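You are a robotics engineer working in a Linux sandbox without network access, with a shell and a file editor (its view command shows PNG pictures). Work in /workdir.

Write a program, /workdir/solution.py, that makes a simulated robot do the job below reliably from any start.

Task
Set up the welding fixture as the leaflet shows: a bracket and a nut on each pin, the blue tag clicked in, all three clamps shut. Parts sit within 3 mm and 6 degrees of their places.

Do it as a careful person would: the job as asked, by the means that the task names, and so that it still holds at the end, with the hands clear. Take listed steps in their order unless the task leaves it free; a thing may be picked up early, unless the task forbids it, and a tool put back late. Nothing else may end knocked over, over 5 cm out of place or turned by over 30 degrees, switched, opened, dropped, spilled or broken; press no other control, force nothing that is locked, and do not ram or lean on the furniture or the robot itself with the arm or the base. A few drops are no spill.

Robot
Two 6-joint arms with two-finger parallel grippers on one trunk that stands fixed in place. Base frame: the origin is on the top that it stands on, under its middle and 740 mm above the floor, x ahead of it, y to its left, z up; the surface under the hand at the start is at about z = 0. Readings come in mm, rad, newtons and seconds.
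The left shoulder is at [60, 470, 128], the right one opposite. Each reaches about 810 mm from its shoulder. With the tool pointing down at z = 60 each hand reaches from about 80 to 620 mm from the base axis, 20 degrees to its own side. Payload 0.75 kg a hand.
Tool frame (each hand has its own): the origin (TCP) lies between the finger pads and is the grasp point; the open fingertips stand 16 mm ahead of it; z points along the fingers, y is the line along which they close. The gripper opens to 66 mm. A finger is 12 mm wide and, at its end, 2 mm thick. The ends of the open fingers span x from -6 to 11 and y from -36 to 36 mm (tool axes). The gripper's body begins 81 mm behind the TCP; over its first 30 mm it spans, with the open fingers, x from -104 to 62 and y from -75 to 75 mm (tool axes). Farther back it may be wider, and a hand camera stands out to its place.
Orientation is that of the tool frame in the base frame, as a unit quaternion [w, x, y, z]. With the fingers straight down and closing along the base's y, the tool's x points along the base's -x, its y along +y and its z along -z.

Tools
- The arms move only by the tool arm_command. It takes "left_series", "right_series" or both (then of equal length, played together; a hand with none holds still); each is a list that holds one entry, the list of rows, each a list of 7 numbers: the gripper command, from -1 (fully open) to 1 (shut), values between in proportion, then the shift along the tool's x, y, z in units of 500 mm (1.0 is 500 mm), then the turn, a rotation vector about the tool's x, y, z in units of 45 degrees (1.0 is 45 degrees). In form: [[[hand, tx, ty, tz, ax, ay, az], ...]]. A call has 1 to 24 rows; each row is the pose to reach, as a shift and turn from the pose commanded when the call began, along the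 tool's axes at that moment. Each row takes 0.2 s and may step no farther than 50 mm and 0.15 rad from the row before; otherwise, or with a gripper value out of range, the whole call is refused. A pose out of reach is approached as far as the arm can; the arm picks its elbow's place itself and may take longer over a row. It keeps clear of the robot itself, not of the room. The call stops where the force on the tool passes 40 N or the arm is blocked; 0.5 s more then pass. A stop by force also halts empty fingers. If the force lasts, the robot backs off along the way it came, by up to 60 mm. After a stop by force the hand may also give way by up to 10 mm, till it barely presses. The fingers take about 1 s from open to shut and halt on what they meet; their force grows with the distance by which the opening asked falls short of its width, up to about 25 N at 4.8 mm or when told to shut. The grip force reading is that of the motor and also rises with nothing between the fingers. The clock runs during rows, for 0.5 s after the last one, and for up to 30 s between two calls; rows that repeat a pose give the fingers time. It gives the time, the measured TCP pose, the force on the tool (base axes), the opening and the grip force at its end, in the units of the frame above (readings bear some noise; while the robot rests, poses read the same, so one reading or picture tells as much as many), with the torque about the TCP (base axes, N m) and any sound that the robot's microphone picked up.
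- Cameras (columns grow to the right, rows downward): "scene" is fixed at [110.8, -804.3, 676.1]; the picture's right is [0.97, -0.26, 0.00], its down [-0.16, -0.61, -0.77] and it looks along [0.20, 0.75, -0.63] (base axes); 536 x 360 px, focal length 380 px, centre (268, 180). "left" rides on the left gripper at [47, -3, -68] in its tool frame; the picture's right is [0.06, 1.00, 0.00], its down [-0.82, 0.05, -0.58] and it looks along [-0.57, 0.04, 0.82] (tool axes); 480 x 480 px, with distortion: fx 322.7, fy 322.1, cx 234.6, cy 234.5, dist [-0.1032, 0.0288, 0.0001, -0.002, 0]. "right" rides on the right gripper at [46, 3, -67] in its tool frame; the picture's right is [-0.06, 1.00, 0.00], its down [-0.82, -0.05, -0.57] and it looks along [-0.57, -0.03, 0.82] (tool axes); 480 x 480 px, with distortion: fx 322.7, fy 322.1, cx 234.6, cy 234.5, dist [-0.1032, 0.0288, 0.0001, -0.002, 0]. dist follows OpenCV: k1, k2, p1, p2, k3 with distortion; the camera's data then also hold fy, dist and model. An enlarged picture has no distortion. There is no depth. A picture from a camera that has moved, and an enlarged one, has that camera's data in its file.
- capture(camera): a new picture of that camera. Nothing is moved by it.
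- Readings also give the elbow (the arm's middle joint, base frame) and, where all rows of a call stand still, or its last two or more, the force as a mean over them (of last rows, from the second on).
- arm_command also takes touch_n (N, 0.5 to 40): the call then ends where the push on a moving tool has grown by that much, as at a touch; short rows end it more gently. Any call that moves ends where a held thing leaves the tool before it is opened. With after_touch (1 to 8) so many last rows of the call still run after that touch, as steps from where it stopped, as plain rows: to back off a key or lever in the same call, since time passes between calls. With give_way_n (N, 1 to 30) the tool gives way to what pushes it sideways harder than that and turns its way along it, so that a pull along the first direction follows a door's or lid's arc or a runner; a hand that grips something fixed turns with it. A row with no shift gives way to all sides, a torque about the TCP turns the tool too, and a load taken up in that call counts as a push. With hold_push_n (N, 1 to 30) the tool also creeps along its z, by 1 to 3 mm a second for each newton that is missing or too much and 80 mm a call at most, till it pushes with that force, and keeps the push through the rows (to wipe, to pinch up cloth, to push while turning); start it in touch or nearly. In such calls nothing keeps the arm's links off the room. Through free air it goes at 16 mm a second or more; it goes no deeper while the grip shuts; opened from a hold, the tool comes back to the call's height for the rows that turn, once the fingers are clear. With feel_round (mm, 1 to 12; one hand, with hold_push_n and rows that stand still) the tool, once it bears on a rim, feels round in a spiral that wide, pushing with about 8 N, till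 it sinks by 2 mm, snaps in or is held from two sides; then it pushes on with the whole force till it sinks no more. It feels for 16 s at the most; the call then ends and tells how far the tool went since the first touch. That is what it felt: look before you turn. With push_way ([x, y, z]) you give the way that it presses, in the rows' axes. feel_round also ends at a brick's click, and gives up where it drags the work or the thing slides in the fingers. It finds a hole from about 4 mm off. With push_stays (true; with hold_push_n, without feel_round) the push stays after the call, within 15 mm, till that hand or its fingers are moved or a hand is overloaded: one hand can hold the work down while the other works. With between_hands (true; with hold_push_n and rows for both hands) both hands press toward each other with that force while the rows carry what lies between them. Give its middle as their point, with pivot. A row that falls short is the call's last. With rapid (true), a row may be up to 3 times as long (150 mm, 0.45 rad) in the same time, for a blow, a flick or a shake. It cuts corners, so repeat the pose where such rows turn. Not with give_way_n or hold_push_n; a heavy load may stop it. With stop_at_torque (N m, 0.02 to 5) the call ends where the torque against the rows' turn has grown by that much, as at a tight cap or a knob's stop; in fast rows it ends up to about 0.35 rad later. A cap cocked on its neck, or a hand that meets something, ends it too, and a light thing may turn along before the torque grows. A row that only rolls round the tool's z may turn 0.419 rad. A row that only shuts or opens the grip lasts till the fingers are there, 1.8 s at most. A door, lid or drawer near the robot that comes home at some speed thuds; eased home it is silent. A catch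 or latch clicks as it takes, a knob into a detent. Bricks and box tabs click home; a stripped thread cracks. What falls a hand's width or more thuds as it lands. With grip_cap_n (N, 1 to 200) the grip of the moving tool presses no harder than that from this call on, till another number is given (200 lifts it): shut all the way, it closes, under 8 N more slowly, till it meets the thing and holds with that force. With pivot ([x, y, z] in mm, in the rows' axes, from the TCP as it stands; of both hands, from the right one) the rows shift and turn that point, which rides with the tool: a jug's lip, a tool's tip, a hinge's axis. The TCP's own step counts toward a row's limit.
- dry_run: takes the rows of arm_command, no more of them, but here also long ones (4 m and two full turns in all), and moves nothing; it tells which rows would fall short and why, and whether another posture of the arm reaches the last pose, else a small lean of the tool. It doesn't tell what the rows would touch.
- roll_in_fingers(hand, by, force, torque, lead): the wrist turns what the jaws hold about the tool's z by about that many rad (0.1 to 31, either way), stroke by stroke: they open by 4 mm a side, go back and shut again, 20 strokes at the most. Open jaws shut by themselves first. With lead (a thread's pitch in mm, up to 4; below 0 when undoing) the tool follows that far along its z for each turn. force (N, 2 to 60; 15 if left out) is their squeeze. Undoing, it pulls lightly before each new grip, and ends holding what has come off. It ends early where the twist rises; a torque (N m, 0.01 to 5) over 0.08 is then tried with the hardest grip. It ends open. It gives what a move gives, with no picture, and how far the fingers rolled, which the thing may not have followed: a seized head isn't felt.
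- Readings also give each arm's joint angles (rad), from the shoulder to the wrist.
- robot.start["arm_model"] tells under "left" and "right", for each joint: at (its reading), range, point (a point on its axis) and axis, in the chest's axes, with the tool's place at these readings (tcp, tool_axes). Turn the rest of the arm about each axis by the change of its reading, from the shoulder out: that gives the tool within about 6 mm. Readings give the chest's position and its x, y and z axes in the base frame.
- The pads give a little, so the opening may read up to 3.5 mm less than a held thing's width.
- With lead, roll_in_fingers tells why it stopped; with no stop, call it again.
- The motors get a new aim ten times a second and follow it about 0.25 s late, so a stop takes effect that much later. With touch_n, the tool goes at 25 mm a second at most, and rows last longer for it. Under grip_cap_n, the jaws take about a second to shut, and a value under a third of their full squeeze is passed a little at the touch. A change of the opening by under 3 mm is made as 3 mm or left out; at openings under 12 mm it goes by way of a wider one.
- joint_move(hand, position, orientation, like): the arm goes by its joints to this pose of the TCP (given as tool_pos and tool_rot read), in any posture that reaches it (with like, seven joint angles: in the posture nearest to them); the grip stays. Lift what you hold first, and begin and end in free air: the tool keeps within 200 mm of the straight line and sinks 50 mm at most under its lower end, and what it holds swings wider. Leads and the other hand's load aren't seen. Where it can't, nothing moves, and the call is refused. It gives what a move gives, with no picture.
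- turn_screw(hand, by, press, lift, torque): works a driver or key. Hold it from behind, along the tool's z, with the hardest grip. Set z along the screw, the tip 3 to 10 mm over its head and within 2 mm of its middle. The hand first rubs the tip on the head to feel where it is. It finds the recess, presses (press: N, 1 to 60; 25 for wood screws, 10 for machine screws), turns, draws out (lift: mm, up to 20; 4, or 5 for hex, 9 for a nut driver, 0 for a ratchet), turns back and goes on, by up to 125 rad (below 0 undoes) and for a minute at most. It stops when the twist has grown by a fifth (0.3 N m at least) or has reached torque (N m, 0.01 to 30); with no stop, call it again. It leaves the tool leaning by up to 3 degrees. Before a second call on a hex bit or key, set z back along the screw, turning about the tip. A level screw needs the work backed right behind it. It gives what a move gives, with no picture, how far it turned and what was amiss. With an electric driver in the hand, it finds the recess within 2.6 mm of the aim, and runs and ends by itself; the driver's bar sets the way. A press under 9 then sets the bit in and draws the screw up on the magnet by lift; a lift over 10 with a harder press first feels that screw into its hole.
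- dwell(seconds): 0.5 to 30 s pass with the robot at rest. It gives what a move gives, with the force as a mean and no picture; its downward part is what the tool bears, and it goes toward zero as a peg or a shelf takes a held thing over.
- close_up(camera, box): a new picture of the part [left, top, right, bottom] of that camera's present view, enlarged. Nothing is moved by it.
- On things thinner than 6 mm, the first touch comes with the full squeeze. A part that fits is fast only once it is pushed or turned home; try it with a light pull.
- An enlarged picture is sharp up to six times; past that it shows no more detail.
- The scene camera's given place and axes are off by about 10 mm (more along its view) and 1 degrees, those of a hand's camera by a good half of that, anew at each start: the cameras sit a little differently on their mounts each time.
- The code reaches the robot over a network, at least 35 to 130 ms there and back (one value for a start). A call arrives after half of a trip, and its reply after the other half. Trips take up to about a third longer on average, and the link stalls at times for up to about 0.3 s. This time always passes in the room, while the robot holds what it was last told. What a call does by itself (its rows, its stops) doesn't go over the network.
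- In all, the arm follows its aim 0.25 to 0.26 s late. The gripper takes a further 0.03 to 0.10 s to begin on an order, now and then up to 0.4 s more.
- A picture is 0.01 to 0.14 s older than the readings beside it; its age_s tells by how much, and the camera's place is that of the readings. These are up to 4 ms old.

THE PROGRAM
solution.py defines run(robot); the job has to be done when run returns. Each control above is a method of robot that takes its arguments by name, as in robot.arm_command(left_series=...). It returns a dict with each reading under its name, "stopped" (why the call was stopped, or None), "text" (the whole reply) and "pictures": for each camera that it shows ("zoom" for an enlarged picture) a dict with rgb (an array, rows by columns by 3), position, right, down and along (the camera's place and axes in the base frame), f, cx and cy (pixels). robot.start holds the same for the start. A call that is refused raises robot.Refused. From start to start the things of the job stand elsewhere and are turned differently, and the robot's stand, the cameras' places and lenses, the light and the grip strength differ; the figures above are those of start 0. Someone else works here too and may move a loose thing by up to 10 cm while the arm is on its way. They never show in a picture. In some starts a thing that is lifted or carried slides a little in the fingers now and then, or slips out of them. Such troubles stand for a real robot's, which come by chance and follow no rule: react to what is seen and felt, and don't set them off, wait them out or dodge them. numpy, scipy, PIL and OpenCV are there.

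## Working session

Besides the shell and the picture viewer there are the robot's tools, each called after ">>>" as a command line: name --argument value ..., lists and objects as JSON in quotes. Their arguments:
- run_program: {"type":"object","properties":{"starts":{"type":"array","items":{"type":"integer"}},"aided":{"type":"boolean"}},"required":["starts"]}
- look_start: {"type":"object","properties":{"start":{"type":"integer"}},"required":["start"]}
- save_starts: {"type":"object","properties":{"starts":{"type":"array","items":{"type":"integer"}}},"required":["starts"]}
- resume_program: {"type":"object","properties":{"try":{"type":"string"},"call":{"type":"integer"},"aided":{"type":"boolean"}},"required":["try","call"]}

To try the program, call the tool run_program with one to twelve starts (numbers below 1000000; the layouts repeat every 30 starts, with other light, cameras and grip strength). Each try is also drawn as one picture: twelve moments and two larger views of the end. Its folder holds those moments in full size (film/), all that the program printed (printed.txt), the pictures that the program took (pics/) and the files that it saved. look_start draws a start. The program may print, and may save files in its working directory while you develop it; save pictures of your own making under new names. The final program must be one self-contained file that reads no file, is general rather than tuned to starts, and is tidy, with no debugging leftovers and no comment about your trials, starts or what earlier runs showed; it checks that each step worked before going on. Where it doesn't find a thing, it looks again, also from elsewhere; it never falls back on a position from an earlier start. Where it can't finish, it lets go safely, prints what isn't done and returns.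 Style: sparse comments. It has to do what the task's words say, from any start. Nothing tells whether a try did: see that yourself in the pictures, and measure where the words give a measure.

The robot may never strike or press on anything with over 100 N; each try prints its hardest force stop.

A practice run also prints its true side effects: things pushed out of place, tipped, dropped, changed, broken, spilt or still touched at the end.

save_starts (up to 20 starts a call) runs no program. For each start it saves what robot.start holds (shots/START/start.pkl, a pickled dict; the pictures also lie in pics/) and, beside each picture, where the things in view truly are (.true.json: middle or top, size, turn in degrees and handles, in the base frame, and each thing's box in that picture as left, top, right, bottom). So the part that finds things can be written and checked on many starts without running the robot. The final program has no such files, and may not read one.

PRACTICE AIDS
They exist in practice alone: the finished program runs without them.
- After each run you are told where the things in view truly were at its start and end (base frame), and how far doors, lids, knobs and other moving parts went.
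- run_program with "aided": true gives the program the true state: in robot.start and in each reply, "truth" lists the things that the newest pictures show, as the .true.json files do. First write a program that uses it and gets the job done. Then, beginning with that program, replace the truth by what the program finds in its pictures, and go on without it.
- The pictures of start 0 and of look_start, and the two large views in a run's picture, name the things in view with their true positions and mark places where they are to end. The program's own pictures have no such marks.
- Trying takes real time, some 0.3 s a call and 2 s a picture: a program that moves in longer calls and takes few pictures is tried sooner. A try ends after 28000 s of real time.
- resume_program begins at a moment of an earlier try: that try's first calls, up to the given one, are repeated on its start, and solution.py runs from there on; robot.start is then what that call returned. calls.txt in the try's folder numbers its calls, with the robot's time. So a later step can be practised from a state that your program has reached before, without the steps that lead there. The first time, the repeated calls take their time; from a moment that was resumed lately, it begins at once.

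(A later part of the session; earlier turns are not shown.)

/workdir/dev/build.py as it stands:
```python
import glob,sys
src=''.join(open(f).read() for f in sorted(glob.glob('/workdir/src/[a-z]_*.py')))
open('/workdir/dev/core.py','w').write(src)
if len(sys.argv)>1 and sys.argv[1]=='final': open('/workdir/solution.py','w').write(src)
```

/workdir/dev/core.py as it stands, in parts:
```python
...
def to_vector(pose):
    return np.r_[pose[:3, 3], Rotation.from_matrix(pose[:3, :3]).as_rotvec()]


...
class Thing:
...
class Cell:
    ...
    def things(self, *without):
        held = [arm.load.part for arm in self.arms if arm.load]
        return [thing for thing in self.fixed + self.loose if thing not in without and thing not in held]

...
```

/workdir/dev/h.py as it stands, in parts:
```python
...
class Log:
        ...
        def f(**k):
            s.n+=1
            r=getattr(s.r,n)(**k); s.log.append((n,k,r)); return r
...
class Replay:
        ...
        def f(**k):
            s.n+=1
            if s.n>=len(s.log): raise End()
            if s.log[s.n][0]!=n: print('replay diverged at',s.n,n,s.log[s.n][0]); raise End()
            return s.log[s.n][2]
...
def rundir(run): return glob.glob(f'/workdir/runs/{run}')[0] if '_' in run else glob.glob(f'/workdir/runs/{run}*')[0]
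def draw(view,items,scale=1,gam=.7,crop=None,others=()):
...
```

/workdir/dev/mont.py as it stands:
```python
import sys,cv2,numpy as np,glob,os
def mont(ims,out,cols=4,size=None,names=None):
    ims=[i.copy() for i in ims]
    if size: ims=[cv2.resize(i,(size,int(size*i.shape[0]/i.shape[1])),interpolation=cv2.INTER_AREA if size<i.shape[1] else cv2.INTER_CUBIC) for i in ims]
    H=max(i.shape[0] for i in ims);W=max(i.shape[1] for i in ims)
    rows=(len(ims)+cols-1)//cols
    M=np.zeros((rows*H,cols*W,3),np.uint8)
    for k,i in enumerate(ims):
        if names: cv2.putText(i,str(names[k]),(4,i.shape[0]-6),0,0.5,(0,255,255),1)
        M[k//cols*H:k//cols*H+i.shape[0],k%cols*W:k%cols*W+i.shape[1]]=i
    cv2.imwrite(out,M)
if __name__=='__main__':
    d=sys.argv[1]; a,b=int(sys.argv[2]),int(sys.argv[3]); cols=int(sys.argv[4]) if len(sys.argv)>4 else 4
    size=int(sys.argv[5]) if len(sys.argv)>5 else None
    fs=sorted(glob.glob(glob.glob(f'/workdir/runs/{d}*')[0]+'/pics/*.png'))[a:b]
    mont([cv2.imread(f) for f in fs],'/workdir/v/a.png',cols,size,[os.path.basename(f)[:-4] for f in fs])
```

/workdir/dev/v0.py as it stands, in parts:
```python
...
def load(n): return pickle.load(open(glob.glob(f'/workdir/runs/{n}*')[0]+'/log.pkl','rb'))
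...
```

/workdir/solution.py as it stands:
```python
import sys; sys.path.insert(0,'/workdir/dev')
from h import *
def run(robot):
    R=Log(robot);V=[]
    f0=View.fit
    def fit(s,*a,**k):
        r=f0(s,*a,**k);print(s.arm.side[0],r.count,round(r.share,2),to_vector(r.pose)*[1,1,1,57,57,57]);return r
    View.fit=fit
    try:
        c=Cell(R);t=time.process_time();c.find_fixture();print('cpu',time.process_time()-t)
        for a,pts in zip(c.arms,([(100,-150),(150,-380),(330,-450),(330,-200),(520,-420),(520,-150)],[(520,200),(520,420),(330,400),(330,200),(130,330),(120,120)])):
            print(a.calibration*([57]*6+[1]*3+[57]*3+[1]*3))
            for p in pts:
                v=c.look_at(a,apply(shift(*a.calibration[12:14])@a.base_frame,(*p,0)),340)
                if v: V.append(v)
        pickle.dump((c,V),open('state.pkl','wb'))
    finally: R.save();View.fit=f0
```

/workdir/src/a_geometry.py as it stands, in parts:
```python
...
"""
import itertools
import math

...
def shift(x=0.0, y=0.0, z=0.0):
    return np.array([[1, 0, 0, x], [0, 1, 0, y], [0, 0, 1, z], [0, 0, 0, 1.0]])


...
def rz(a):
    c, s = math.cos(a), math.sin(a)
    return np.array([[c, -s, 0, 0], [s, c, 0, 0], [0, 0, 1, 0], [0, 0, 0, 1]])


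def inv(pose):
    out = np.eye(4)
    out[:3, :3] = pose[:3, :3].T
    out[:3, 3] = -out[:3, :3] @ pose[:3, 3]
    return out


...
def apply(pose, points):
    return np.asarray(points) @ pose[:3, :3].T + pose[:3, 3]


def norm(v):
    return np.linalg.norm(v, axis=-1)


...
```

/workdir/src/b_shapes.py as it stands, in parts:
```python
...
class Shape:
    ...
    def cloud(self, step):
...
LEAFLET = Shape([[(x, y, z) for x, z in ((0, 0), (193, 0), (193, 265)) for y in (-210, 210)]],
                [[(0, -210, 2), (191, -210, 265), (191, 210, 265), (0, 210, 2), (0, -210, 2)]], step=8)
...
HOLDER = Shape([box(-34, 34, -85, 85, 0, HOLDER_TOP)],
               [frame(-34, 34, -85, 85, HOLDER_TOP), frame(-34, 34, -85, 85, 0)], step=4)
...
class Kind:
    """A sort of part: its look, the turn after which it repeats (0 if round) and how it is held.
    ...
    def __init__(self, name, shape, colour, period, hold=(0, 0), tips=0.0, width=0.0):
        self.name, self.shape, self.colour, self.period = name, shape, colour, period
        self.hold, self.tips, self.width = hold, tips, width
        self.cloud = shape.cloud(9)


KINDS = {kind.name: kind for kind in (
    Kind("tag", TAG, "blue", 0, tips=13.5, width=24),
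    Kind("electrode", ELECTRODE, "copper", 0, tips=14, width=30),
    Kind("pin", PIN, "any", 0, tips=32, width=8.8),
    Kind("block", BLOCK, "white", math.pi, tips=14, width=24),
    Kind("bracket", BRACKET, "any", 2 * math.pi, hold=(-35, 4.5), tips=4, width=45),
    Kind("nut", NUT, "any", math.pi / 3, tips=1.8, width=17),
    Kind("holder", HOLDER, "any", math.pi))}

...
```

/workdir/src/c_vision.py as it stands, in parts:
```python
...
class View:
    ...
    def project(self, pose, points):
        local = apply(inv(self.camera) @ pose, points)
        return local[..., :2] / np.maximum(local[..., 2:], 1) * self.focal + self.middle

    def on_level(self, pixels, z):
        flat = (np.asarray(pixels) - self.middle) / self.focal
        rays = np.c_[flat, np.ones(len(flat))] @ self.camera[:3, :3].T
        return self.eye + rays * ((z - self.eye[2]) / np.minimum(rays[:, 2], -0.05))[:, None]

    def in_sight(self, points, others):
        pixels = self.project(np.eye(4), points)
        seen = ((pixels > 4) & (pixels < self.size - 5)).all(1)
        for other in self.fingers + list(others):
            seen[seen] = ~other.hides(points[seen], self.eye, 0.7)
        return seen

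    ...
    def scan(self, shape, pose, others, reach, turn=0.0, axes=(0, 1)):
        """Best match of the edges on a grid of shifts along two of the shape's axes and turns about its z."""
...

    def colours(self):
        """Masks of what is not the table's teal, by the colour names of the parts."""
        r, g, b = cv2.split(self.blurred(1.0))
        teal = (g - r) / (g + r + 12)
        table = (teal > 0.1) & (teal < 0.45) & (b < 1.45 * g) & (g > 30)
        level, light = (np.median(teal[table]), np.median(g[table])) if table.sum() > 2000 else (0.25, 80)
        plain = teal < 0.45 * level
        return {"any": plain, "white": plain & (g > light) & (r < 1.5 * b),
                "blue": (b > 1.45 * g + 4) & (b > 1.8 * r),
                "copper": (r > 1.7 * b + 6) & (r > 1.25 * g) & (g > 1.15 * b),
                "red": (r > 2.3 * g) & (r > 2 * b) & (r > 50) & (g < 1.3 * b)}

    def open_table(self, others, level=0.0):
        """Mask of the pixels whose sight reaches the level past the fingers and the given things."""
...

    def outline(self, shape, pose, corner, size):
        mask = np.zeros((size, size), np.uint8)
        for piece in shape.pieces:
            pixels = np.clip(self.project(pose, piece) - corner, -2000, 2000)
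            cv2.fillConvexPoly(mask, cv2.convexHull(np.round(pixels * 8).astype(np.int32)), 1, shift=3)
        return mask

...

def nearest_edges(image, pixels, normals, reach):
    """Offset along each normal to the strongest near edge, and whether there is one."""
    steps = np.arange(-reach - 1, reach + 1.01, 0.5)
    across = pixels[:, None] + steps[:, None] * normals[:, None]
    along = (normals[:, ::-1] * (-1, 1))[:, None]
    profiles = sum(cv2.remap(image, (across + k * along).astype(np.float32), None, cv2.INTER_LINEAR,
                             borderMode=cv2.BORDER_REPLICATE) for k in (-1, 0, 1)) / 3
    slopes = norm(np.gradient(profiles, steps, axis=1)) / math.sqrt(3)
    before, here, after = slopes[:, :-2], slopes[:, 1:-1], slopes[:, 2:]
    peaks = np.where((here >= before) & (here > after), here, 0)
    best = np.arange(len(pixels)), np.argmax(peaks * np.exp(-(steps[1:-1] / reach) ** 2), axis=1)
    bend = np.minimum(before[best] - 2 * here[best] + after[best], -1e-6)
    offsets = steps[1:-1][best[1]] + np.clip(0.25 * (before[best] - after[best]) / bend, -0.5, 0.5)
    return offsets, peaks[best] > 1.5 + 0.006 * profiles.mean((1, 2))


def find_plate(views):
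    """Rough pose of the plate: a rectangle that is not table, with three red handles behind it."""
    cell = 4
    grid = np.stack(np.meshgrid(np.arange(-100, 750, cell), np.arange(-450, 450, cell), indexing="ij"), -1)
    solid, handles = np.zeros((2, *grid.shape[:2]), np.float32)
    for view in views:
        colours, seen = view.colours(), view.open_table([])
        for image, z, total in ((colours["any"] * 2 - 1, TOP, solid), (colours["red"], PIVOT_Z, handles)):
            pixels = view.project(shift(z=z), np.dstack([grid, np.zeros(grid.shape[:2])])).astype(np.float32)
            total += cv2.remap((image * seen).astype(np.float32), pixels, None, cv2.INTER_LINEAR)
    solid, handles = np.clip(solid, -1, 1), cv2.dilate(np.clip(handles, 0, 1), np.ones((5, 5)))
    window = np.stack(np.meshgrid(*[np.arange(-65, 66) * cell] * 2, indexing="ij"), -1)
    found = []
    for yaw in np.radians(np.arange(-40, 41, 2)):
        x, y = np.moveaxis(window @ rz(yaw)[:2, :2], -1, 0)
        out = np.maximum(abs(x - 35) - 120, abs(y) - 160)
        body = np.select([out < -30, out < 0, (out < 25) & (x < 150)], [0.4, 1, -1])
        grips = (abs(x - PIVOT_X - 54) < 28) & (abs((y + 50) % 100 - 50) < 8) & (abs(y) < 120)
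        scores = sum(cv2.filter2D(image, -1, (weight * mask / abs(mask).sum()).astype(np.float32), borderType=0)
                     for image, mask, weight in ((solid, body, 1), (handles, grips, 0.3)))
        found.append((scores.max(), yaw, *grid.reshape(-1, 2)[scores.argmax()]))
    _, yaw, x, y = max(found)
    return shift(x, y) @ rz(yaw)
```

```bash
cd /workdir; python3 - <<'E'
import re
s=open('src/c_vision.py').read()
a=s.index('    def outline(self')
b=s.index('def nearest_edges')
new='''    def outline(self, shape, pose, size, corner=0.0, zoom=1.0):
        mask = np.zeros((size, size), np.uint8)
        for piece in shape.pieces:
            pixels = np.clip((self.project(pose, piece) - corner) * zoom, -2000, 2000)
            cv2.fillConvexPoly(mask, cv2.convexHull(np.round(pixels * 8).astype(np.int32)), 1, shift=3)
        return mask

    def evidence(self, kind, seen):
        """For each pixel, how well it suits the inside and the surroundings of a thing of this kind."""
        own, other = self.colours[kind.colour], self.colours["any"]
        inside = np.select([own, other], [1, 0.3], -1)
        outside = 1 - 2 * (own if kind.colour in ("blue", "copper") else other)
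        return np.float32(inside * seen), np.float32(outside * seen)

    def detect(self, kinds, others, level=0.0):
        """Score, kind and pose of each thing that rests on the level."""
        seen, found = self.open_table(others, level), []
        scale, claimed = self.focal[0] / (self.eye[2] - level), np.zeros(seen.shape, np.uint8)
        for colour in ("blue", "copper", "any"):
            group = [kind for kind in kinds if kind.colour.replace("white", "any") == colour]
            for _ in range(8 if group else 0):
                size = max(3, round(0.5 * scale * min(kind.width for kind in group)))
                dense = cv2.blur(np.float32(self.colours[colour] & seen & (claimed == 0)), (size, size))
                if dense.max() < 0.7:
                    break
                blobs = cv2.connectedComponents(np.uint8(dense > dense.max() - 0.1))[1]
                blob = blobs == blobs.flat[dense.argmax()]
                pixels = np.argwhere(blob)[:, ::-1]
                seed = pixels[norm(pixels - pixels.mean(0)).argmin()]
                score, kind, pose = max((self.explain(kind, rest, seed, level, seen)
                                         for kind in group for rest in kind.rests), key=lambda entry: entry[0])
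                if score > 0.3:
                    found.append((score, kind, pose))
                    blob = self.outline(kind.shape, pose, len(seen))
                    cv2.circle(blob, seed.tolist(), size, 1, -1)
                claimed |= cv2.dilate(np.uint8(blob), np.ones((size + 2, size + 2)))
        return found

    def explain(self, kind, rest, pixel, level, seen):
        """The best match of a kind, lying in the given way, with the blob at the pixel."""
        evidence, centre = self.evidence(kind, seen), apply(rest, kind.shape.centre)
        upright = rest[2, 2] > 0.9
        period = kind.period if upright else 2 * math.pi
        at = self.on_level([pixel], level + centre[2])[0]
        pose = shift(*at - centre) @ rest
        for turns, slack in ((np.arange(0, period + 0.01, 0.2), 0.7 * kind.shape.radius),
                             (np.linspace(-0.15, 0.15, 7) if period else [0], 6)):
            at = apply(pose, kind.shape.centre)
            score, pose = self.match(kind.shape, [shift(*at) @ rz(a) @ shift(*-at) @ pose for a in turns], evidence, slack)
        return score - 0.02 * (not upright), kind, pose

    def match(self, shape, poses, evidence, slack):
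        """The pose, shifted by up to slack, whose outline is filled with the colour and has none around it."""
        centre = apply(poses[0], shape.centre)
        middle = self.project(np.eye(4), centre)
        scale = self.focal[0] / max(apply(inv(self.camera), centre)[2], 40)
        zoom = min(1.0, 36 / (shape.radius * scale))
        half, slide, rim = (math.ceil(length * scale * zoom) for length in (1.35 * shape.radius + 8, slack, 7))
        cut = np.c_[np.eye(2) * zoom, half + slide - middle * zoom]
        images = [cv2.warpAffine(image, cut, (2 * (half + slide) + 1,) * 2) for image in evidence]
        best = (-9, poses[0])
        for pose in poses:
            body = self.outline(shape, pose, 2 * half + 1, middle - half / zoom, zoom)
            around = cv2.dilate(body, cv2.getStructuringElement(cv2.MORPH_ELLIPSE, (2 * rim + 1,) * 2)) - body
            scores = sum(cv2.matchTemplate(image, np.float32(mask), cv2.TM_CCORR) / max(int(mask.sum()), 1)
                         for image, mask in zip(images, (body, around))) / 2
            _, score, _, place = cv2.minMaxLoc(scores)
            if score > best[0]:
                pixel = middle + (np.array(place) - slide) / zoom
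                best = (score, shift(*self.on_level([pixel], centre[2])[0] - centre) @ pose)
        return best

    def filled(self, kind, pose, others):
        """The share of a thing's surface in sight that has its colour."""
        points = apply(pose, kind.shape.centre + 0.85 * (kind.cloud - kind.shape.centre))
        lifted = points + 4 * (self.eye - points) / norm(self.eye - points)[:, None]
        u, v = np.round(self.project(np.eye(4), points[self.in_sight(lifted, others)])).astype(int).T
        return self.colours[kind.colour][v, u].sum() / max(len(u), 5)


'''
s=s[:a]+new+s[b:]
s=s.replace('''    def colours(self):''','''    @functools.cached_property
    def colours(self):''').replace("colours, seen = view.colours(), view.open_table([])","colours, seen = view.colours, view.open_table([])")
s+='''

def find_leaflet(views, others):
    """Pose of the leaflet that leans behind the plate: light inside its border and not beyond it."""
    slope = np.array([191, 0, 263]) / 325
    up, across = np.arange(10, 200, 20), np.arange(-200, 201, 20)
    border = [[a * slope + (0, side * (210 + out), 2) for a in up for side in (-1, 1)]
              + [(0, y, 2) - out * slope * (1, 1, out < 0) for y in across] for out in (-5, 5)]
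    shifts = np.array(list(itertools.product(np.arange(190, 310, 4), np.arange(-180, 181, 5), [0])))
    found = []
    for yaw in np.radians(np.arange(-9, 9.1, 1.5)):
        scores = 0
        for view in views:
            light = cv2.blur(np.float32((view.colours["white"] * 2 - 1) * view.in_view(others)), (5, 5))
            for points, sign in zip(border, (1, -1)):
                pixels = view.project(np.eye(4), apply(rz(yaw), points) + shifts[:, None])
                scores += sign * cv2.remap(light, np.float32(pixels), None, cv2.INTER_LINEAR).sum(1)
        found.append((scores.max(), yaw, *shifts[scores.argmax()]))
    _, yaw, x, y, _ = max(found)
    return shift(x, y) @ rz(yaw)
'''
open('src/c_vision.py','w').write(s)
s=open('src/a_geometry.py').read()
s=s.replace("import itertools\n","import functools\nimport itertools\n")
open('src/a_geometry.py','w').write(s)
s=open('src/b_shapes.py').read()
s=s.replace("        self.cloud = shape.cloud(9)\n","        self.cloud = shape.cloud(9)\n        self.rests = [np.eye(4)]\n").replace('Kind("holder", HOLDER, "any", math.pi))','Kind("holder", HOLDER, "any", math.pi, width=68))')
open('src/b_shapes.py','w').write(s)
E
cd dev; cat > d1.py <<'E'
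from h import *
TR={'012_start0':{'electrode':[(330,-324),(506,-18),(240,-444)],'block':[(130,-66),(172,-178),(484,-268)],'tag':[(442,-185)],'bracket':[(349,367),(473,296),(65,281)],'holder':[(318,-188)],'P':(295,50)},
'012_start27':{'electrode':[(497,-169),(126,-161),(59,-260)],'block':[(450,-333),(219,-522),(403,-467)],'tag':[(504,84)],'bracket':[(107,247),(332,325),(510,292)],'holder':[(273,-274)],'P':(295,0)},
'012_start23':{'electrode':[(172,-385),(370,-88),(-23,-111)],'block':[(42,-326),(230,-526),(276,-338)],'tag':[(377,-359)],'bracket':[(194,298),(0,186),(439,355)],'holder':[(296,-241)],'P':(195,0)}}
if __name__=='__main__':
  for run,tr in TR.items():
    c,V=pickle.load(open(rundir(run)+'/state.pkl','rb'));t=time.time();ims=[]
    for i,v in enumerate(V):
        it=[];o=[]
        for sc,K,p in v.detect([KINDS[k] for k in('tag','electrode','block','bracket','holder')],c.things()):
                k=K.name
                at=apply(p,K.shape.centre)[:2]+tr['P'];e=at-np.array(tr[k]);j=norm(e).argmin()
                o.append(f'{k[:2]}{sc:.2f}'+(f'({e[j][0]:.0f},{e[j][1]:.0f})' if norm(e[j])<15 else '!!'));it.append((K.shape,p,(0,255,255) if norm(e[j])<15 else (0,0,255)))
        print(run[-2:],i,' '.join(o));ims.append(draw(v,it+[(LEAFLET,c.leaflet.pose,(255,0,255))]))
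    print(time.time()-t)
    if run==sys.argv[1]: mont(ims,'../v/a.png',4,400)
E
python3 build.py; python3 d1.py 012_start0
```

```text
t0 0 ho0.53(1,-2) bl0.87(0,-1) bl0.86(1,0) ho0.40!! ho0.37!! br0.32!!
t0 1 el0.80(2,-1) br0.37!! br0.38!! ho0.36!! ho0.33!! bl0.66(1,1)
t0 2 el0.89(1,2) el0.54(1,1) bl0.41!! bl0.37!! ho0.74(-5,3) bl0.58(-0,3)
t0 3 ta0.87(3,1) bl0.48(1,0) ho0.94(1,1) bl0.85(-1,0) bl0.69(-1,0)
t0 4 ta0.85(0,2) bl0.86(1,2) bl0.31!! ho0.47(0,2)
t0 5 ta0.81(1,1) bl0.63!! bl0.52!! bl0.40(6,-2) ho0.75(-2,2) ho0.33!! ho0.32!!
t0 6 br0.87(1,-1) br0.71(-3,3)
t0 7 ho0.63!! br0.38(-4,-0) bl0.43!! br0.40!!
t0 8 bl0.39!! br0.52(6,-3) br0.83(1,-1) bl0.46!! ho0.37!!
t0 9 ho0.39!! br0.45!! ho0.39!! br0.78(1,-0) br0.41(7,1)
t0 10 bl0.41!! br0.38!! br0.45(-2,3) br0.72(3,1)
15.631593465805054
27 0 el0.93(-1,-2) el0.96(1,1) br0.39!! ho0.72(3,-1) br0.38!!
27 1 el0.90(-6,1) br0.45!! br0.31!! ho0.44!!
27 2 bl0.38(-6,-5) ho0.84(-5,-2) bl0.87(-2,-3) bl0.87(-5,-3) br0.45!! br0.45!!
27 3 el0.87(-3,-1) el0.39(1,-1) ho0.79(0,-2) bl0.85(-1,-2) bl0.77(0,-4) bl0.56(-0,-4)
27 4 el0.70(-4,-4) bl0.78(-2,-3) bl0.85(-3,-4) ho0.43!! bl0.72(-6,-4) ho0.43!!
27 5 el0.96(-1,-4) br0.40!! bl0.80(-1,-4) bl0.34(-1,-3)
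27 6 ta0.43(-2,-3) br0.53(3,-6) br0.94(0,1) ho0.67!!
27 7 br0.54(-2,11) br0.54(-4,-7) ho0.42!! ho0.41!! br0.41!! ho0.42!! ho0.36!! br0.39!!
27 8 br0.67(-0,-4) br0.49(1,-3) ho0.44!! ho0.42!! bl0.42!! ho0.42!! ho0.32!! ho0.42!!
27 9 br0.48(-7,-3) br0.91(0,1) bl0.43!! bl0.43!! br0.43(1,2)
27 10 br0.42!! ho0.77!! bl0.38!! bl0.31!!
27 11 bl0.40!! bl0.36!! bl0.40!! br0.36!! br0.60(0,1) br0.79(4,4) br0.60(13,-7)
17.436169385910034
23 0 ta0.78(-0,-0) bl0.35!! bl0.92(-1,0) bl0.44(-1,0) bl0.41!! br0.41!! br0.39!!
23 1 ta0.93(-2,-0) ho0.58(-3,2) bl0.65(-1,1) bl0.88(-4,-2) br0.42!! br0.42!!
23 2 ta0.61(0,1) ho0.85(1,-2) bl0.48!! bl0.62(-2,-2) bl0.37(-1,-3)
23 3 ho0.57!! ho0.44!! ho0.41!! ho0.43!! ho0.44!! ho0.43!! ho0.38!! br0.40!!
23 4 br0.46!! br0.87(-1,3) br0.46!! br0.41!! br0.41!! br0.41!! bl0.43!! bl0.42!!
23 5 br0.50(-4,-1) br0.53(-2,1) ho0.47!! br0.39!! ho0.45!! br0.34!! ho0.47!!
23 6 bl0.30!! br0.39!! br0.88(0,3)
23 7 bl0.37!! bl0.37!! br0.65(-1,2) bl0.39!! br0.35!! bl0.37!!
23 8 br0.85(-2,2) br0.63(6,3)
14.110817432403564
```

View /workdir/v/a.png

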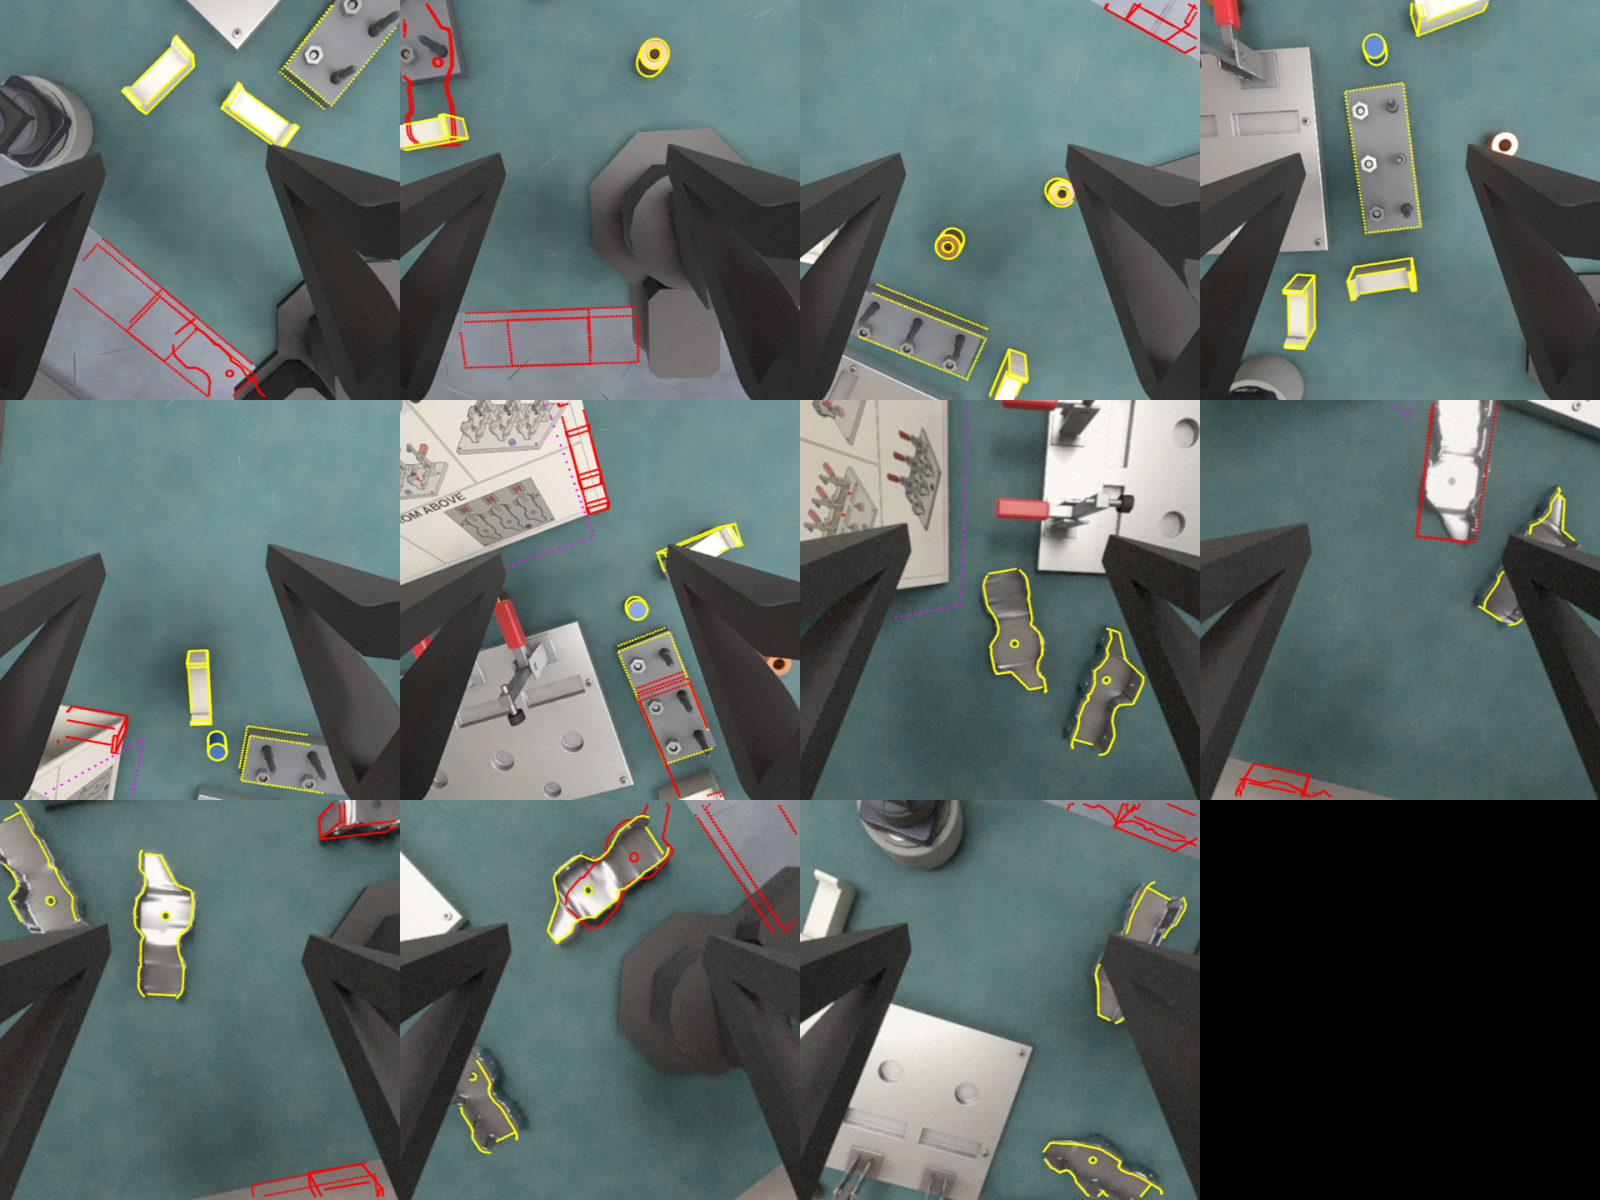

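```bash
cd /workdir; python3 - <<'E'
s=open('src/c_vision.py').read()
s=s.replace('''    found = []
    for yaw in np.radians(np.arange(-9, 9.1, 1.5)):
        scores = 0
        for view in views:
            light = cv2.blur(np.float32((view.colours["white"] * 2 - 1) * view.in_view(others)), (5, 5))
''','''    lights = [cv2.blur(np.float32((view.colours["white"] * 2 - 1) * view.open_table(others)), (5, 5)) for view in views]
    found = []
    for yaw in np.radians(np.arange(-9, 9.1, 1.5)):
        scores = 0
        for view, light in zip(views, lights):
''')
s=s.replace('''    def filled(self''','''    def locate(self, thing, others, reach, turn=0.12):
        """Fits a thing that rests near its pose; None if it is not there."""
        kind, pose = thing.kind, thing.pose
        upright = pose[2, 2] > 0.9
        if upright:
            pose = self.scan(kind.shape, pose, others, reach, turn if kind.period else 0)
        spread = (5, 5, 0.5, 0.003, 0.003, 0.1 if kind.period else 1e-4) if upright else (3, 3, 3, 0.1, 0.1, 0.02)
        fit = self.fit(kind.shape, pose, others, spread)
        fit.filled = self.filled(kind, fit.pose, others)
        return fit

    def filled(self''')
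open('src/c_vision.py','w').write(s)
E
cd dev; cat > d2.py <<'E'
from h import *
from d1 import TR
for run,tr in TR.items():
    c,V=pickle.load(open(rundir(run)+'/state.pkl','rb'));t=time.time();ims=[]
    c.leaflet.pose=find_leaflet(V[4:8],c.things(c.leaflet));print(to_vector(c.leaflet.pose),time.time()-t)
    for i,v in enumerate(V):
        it=[];o=[]
        for sc,K,p in v.detect([KINDS[k] for k in('tag','electrode','block','bracket','holder')],c.things()):
                if sc<.5: continue
                k=K.name;f=v.locate(Thing(K.shape,p,K),c.things(),8);p=f.pose
                at=apply(p,K.shape.centre)[:2]+tr['P'];e=at-np.array(tr[k]);j=norm(e).argmin()
                o.append(f'{k[:2]}{sc:.2f}/{f.share:.2f}/{f.filled:.2f}'+(f'({e[j][0]:.0f},{e[j][1]:.0f})' if norm(e[j])<15 else '!!'));it.append((K.shape,p,(0,255,255) if norm(e[j])<15 else (0,0,255)))
        print(run[-2:],i,' '.join(o));ims.append(draw(v,it+[(LEAFLET,c.leaflet.pose,(255,0,255))]))
    print(time.time()-t)
    if run==sys.argv[1]: mont(ims[4:10],'../v/a.png',3,480)
E
python3 build.py; python3 d2.py 012_start27
```

```text
[270.   -25.     0.     0.     0.     0.03] 0.7066528797149658
t0 0 ho0.53/0.77/1.00(1,-1) bl0.87/1.00/0.99(-0,-1) bl0.86/0.94/1.00(1,-1)
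t0 1 el0.80/0.51/0.44(2,-1) bl0.66/0.92/1.00(1,1)
t0 2 el0.89/0.80/0.74(1,1) el0.54/0.62/0.60(0,-1) ho0.74/1.00/1.00(1,2) bl0.58/0.94/0.69(0,2)
t0 3 ta0.87/0.70/0.98(2,1) ho0.94/1.00/1.00(1,-0) bl0.85/0.89/0.68(-1,1) bl0.69/0.96/0.87(-1,1)
t0 4 ta0.85/0.87/1.00(1,3) bl0.86/0.96/1.00(0,2)
t0 5 ta0.81/0.60/1.00(-0,1) ho0.75/0.99/1.00(-0,0)
t0 6 br0.87/0.54/1.00(1,-0) br0.71/0.61/0.75(-0,-0)
t0 7 ho0.63/0.29/0.88!!
t0 8 br0.52/0.49/0.86(1,-2) br0.83/0.47/1.00(-1,-0)
t0 9 br0.78/0.52/1.00(0,1)
t0 10 br0.72/0.57/0.81(-2,1)
14.69873332977295
[250.    10.     0.     0.     0.    -0.03] 0.5711381435394287
27 0 el0.93/0.69/0.80(-1,-0) el0.96/0.73/0.99(1,1) ho0.72/0.68/1.00(0,0)
27 1 el0.90/0.82/0.78(-6,-0)
27 2 ho0.84/0.94/1.00(-4,-2) bl0.87/0.85/0.92(-3,-3) bl0.87/0.83/0.90(-4,-3)
27 3 el0.87/0.68/0.68(-2,-2) ho0.79/0.72/1.00(-1,-2) bl0.85/0.93/0.82(-1,-2) bl0.77/0.90/0.66(-0,-3) bl0.56/0.78/0.66(0,1)
27 4 el0.70/0.69/0.71(-3,-5) bl0.78/0.87/1.00(-3,-3) bl0.85/0.74/0.97(-3,-3) bl0.72/0.88/0.64(-4,-4)
27 5 el0.96/0.66/0.98(-1,-4) bl0.80/0.92/0.73(-1,-3)
27 6 br0.93/0.69/0.98(-0,-1)
27 7 br0.54/0.44/0.99(-1,1) br0.54/0.49/0.71(1,-4)
27 8 br0.67/0.62/1.00(1,-2)
27 9 br0.91/0.76/1.00(-0,-1)
27 10 ho0.77/0.26/0.86!!
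27 11 br0.60/0.85/1.00(-1,1) br0.79/0.71/0.78(1,-0) br0.60/0.67/0.79(1,-0)
16.674782037734985
[206.   175.     0.     0.     0.     0.13] 0.6135423183441162
23 0 ta0.78/0.74/1.00(-0,-1) bl0.92/0.74/1.00(-1,-1)
23 1 ta0.93/0.80/1.00(-2,-0) ho0.58/1.00/1.00(-2,-1) bl0.65/0.91/0.98(-3,-0) bl0.88/0.81/0.78(-3,-1)
23 2 ta0.61/0.58/0.74(-0,-2) ho0.85/1.00/1.00(-1,-1)
23 3 ho0.51/0.52/1.00!! ho0.52/0.52/1.00!! ho0.51/0.53/1.00!!
23 4 
23 5 br0.50/0.51/0.79(-1,3)
23 6 
23 7 br0.65/0.74/0.98(-1,1)
23 8 br0.85/0.63/0.93(-1,1) br0.63/0.70/0.85(-0,0)
14.96153998374939
```

View /workdir/v/a.png

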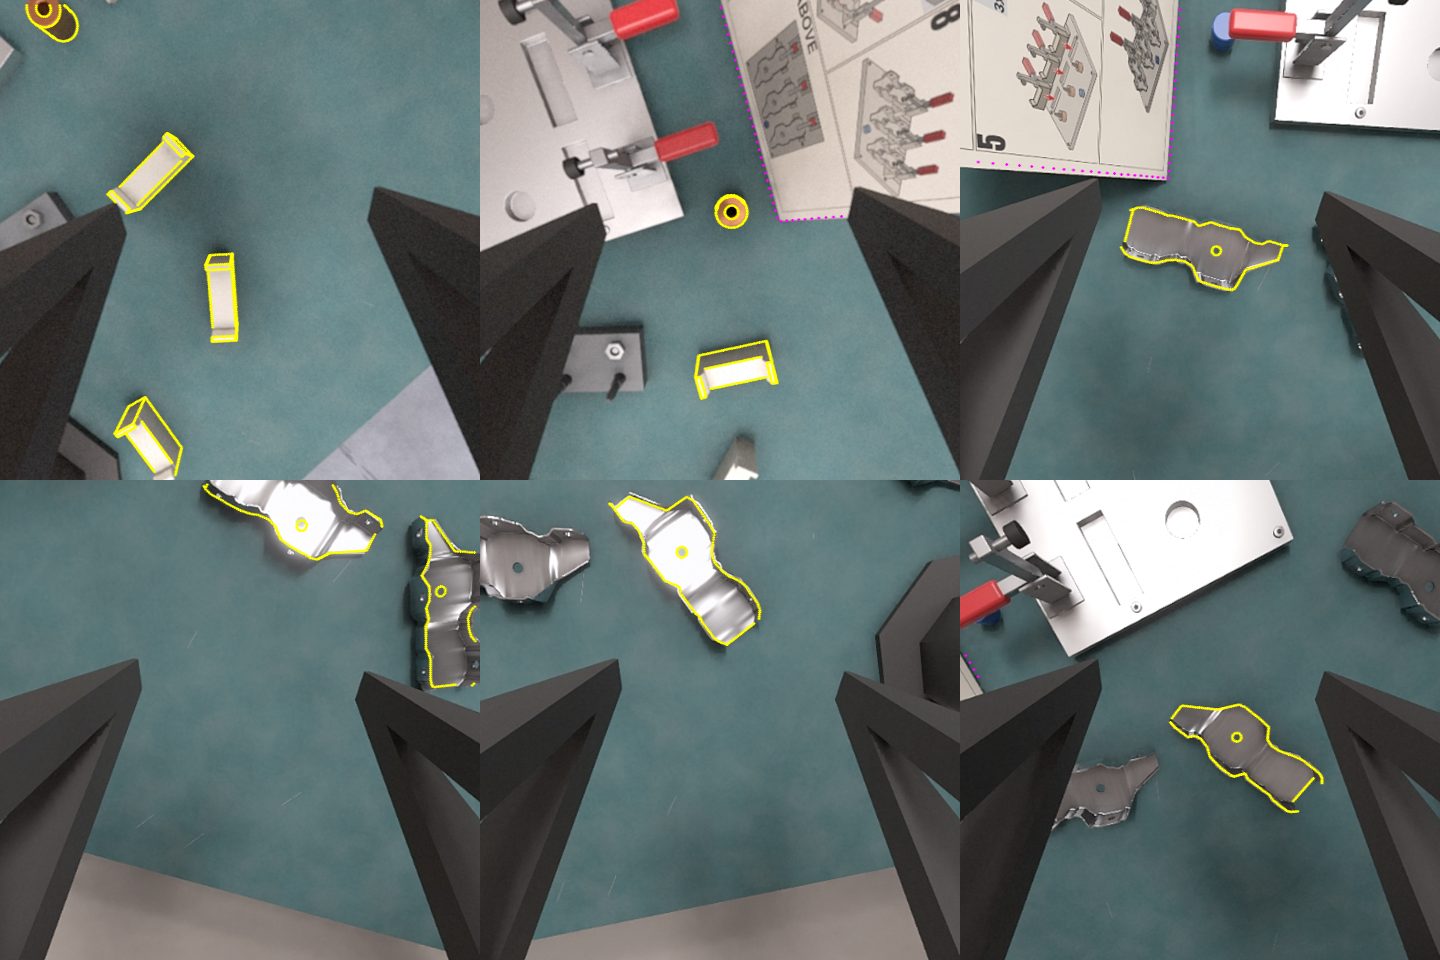

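```bash
cd /workdir; python3 - <<'E'
import json,glob,collections
c=collections.Counter()
for f in glob.glob('shots/*/pics/*.true.json'):
    j=json.load(open(f))
    L=j if isinstance(j,list) else j.get('things',j)
    for t in L: c[(t['name'],tuple(sorted(t.keys())))]+=1
for k,v in c.items(): print(v,k)
j=json.load(open(glob.glob('shots/6/pics/*scene.true.json')[0]))
L=j if isinstance(j,list) else j.get('things',j)
seen=set()
for t in L:
    if t['name'] not in seen: print(t); seen.add(t['name'])
E
ls runs/012_start27; head -20 runs/012_start27/calls.txt
```

```text
144 ('copper electrode', ('box', 'centre', 'foot_top_z', 'name', 'size', 'tilt', 'yaw'))
144 ('black locating pin', ('box', 'centre', 'foot_top_z', 'name', 'size', 'tilt', 'yaw'))
161 ('white rest block', ('box', 'centre', 'foot_top_z', 'name', 'size', 'tilt', 'yaw'))
126 ('bracket blank', ('box', 'centre', 'foot_top_z', 'name', 'size', 'tilt', 'yaw'))
131 ('weld nut', ('box', 'centre', 'foot_top_z', 'name', 'size', 'tilt', 'yaw'))
100 ('weld nut', ('centre', 'foot_top_z', 'name', 'size', 'tilt', 'yaw'))
45 ('blue data tag', ('box', 'centre', 'foot_top_z', 'name', 'size', 'tilt', 'yaw'))
93 ('black locating pin', ('centre', 'foot_top_z', 'name', 'size', 'tilt', 'yaw'))
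141 ('bracket blank', ('centre', 'foot_top_z', 'name', 'size', 'tilt', 'yaw'))
123 ('copper electrode', ('centre', 'foot_top_z', 'name', 'size', 'tilt', 'yaw'))
109 ('white rest block', ('centre', 'foot_top_z', 'name', 'size', 'tilt', 'yaw'))
33 ('blue data tag', ('centre', 'foot_top_z', 'name', 'size', 'tilt', 'yaw'))
15 ('pin and nut holder', ('box', 'centre', 'foot_top_z', 'name', 'size', 'tilt', 'yaw'))
7 ('right red clamp', ('axis', 'box', 'centre', 'handles', 'moves', 'name', 'now', 'pivot', 'shut_open'))
6 ('left red clamp', ('axis', 'box', 'centre', 'handles', 'moves', 'name', 'now', 'pivot', 'shut_open'))
7 ('leaflet', ('box', 'centre', 'foot_top_z', 'name', 'size', 'tilt', 'yaw'))
6 ('pin and nut holder', ('centre', 'foot_top_z', 'name', 'size', 'tilt', 'yaw'))
8 ('right red clamp', ('axis', 'centre', 'handles', 'moves', 'name', 'now', 'pivot', 'shut_open'))
9 ('left red clamp', ('axis', 'centre', 'handles', 'moves', 'name', 'now', 'pivot', 'shut_open'))
2 ('leaflet', ('centre', 'foot_top_z', 'name', 'size', 'tilt', 'yaw'))
14 ('middle red clamp', ('axis', 'box', 'centre', 'handles', 'moves', 'name', 'now', 'pivot', 'shut_open'))
10 ('middle red clamp', ('axis', 'centre', 'handles', 'moves', 'name', 'now', 'pivot', 'shut_open'))
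{'name': 'copper electrode', 'centre': [417.0, -314.0, 15.0], 'size': [30.0, 30.0, 30.0], 'yaw': -112.0, 'tilt': 0, 'foot_top_z': [0.0, 30.0], 'box': [438, 223, 448, 237]}
{'name': 'white rest block', 'centre': [517.0, -199.0, 21.0], 'size': [79.0, 24.0, 42.0], 'yaw': -20.0, 'tilt': 0, 'foot_top_z': [0.0, 42.0], 'box': [414, 158, 449, 178]}
{'name': 'bracket blank', 'centre': [185.0, 345.0, 17.0], 'size': [165.0, 66.0, 34.0], 'yaw': 12.0, 'tilt': 0, 'foot_top_z': [0.0, 35.0], 'box': [165, 110, 207, 169]}
{'name': 'weld nut', 'centre': [193.0, -165.0, 24.0], 'size': [17.0, 20.0, 8.0], 'yaw': -98.0, 'tilt': 0, 'foot_top_z': [20.0, 28.0], 'box': [339, 256, 347, 264]}
{'name': 'black locating pin', 'centre': [248.0, -209.0, 31.0], 'size': [12.0, 12.0, 53.0], 'yaw': -98.0, 'tilt': 0, 'foot_top_z': [4.0, 57.0], 'box': [368, 251, 375, 257]}
{'name': 'blue data tag', 'centre': [407.0, -150.0, 13.0], 'size': [24.0, 24.0, 25.0], 'yaw': 83.0, 'tilt': 0, 'foot_top_z': [0.0, 25.0], 'box': [384, 186, 395, 198]}
{'name': 'middle red clamp', 'centre': [404.0, 50.0, 79.0], 'handles': [[432.0, 50.0, 66.0]], 'moves': 'turns', 'axis': [0.0, 1.0, 0.0], 'pivot': [377.0, 50.0, 66.0], 'now': 90.0, 'shut_open': [0.0, 90.0], 'box': [315, 126, 343, 149]}
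calls.txt
film
film.png
log.pkl
pics
printed.txt
solution.py
state.pkl
1 0.8 s joint_move
2 3.1 s arm_command
3 3.9 s joint_move
4 6.7 s arm_command
5 9.8 s arm_command
6 9.9 s capture
7 12.3 s arm_command
8 12.3 s capture
9 15.9 s arm_command
10 19.1 s arm_command
11 19.1 s capture
12 21.5 s arm_command
13 21.5 s capture
14 23.9 s arm_command
15 23.9 s capture
16 28.2 s arm_command
17 28.3 s capture
18 32.1 s arm_command
19 32.1 s capture
20 37.8 s arm_command
```

```bash
cd /workdir; python3 - <<'E'
import json,glob,collections,math
import numpy as np
done=set()
for f in sorted(glob.glob('shots/*/pics/*.true.json')):
    j=json.load(open(f))
    L=j if isinstance(j,list) else j.get('things',j)
    H=[t for t in L if t['name']=='pin and nut holder']
    if H and f.split('/')[1] not in done and len(done)<6:
        done.add(f.split('/')[1]);h=H[0];a=math.radians(h['yaw']);R=np.array([[math.cos(a),math.sin(a)],[-math.sin(a),math.cos(a)]])
        print(f.split('/')[1],h['centre'],h['size'],h['yaw'],[(t['name'][-3:],(R@(np.array(t['centre'][:2])-h['centre'][:2])).round().tolist(),t['yaw']) for t in L if t['name'][-3:] in('pin','nut')])
E
```

```text
21 [267.0, -289.0, 13.0] [68.0, 170.0, 26.0] -79.0 [('pin', [19.0, -60.0], -79.0)]
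23 [296.0, -241.0, 13.0] [68.0, 170.0, 26.0] -80.0 [('pin', [18.0, -0.0], -80.0)]
24 [250.0, -167.0, 13.0] [68.0, 170.0, 26.0] -91.0 [('pin', [18.0, 0.0], -91.0), ('nut', [-18.0, 1.0], -91.0), ('pin', [18.0, 60.0], -91.0), ('nut', [-18.0, 61.0], -91.0)]
27 [273.0, -274.0, 13.0] [68.0, 170.0, 26.0] -106.0 [('pin', [18.0, -60.0], -106.0)]
28 [238.0, -125.0, 13.0] [68.0, 170.0, 26.0] -88.0 [('pin', [19.0, 59.0], -88.0), ('nut', [-17.0, 60.0], -88.0)]
5 [350.0, -262.0, 13.0] [68.0, 170.0, 26.0] -102.0 [('pin', [19.0, -59.0], -102.0), ('nut', [-18.0, -60.0], -102.0), ('pin', [18.0, -0.0], -102.0), ('nut', [-17.0, 0.0], -102.0), ('pin', [18.0, 60.0], -102.0), ('nut', [-18.0, 61.0], -102.0)]
```

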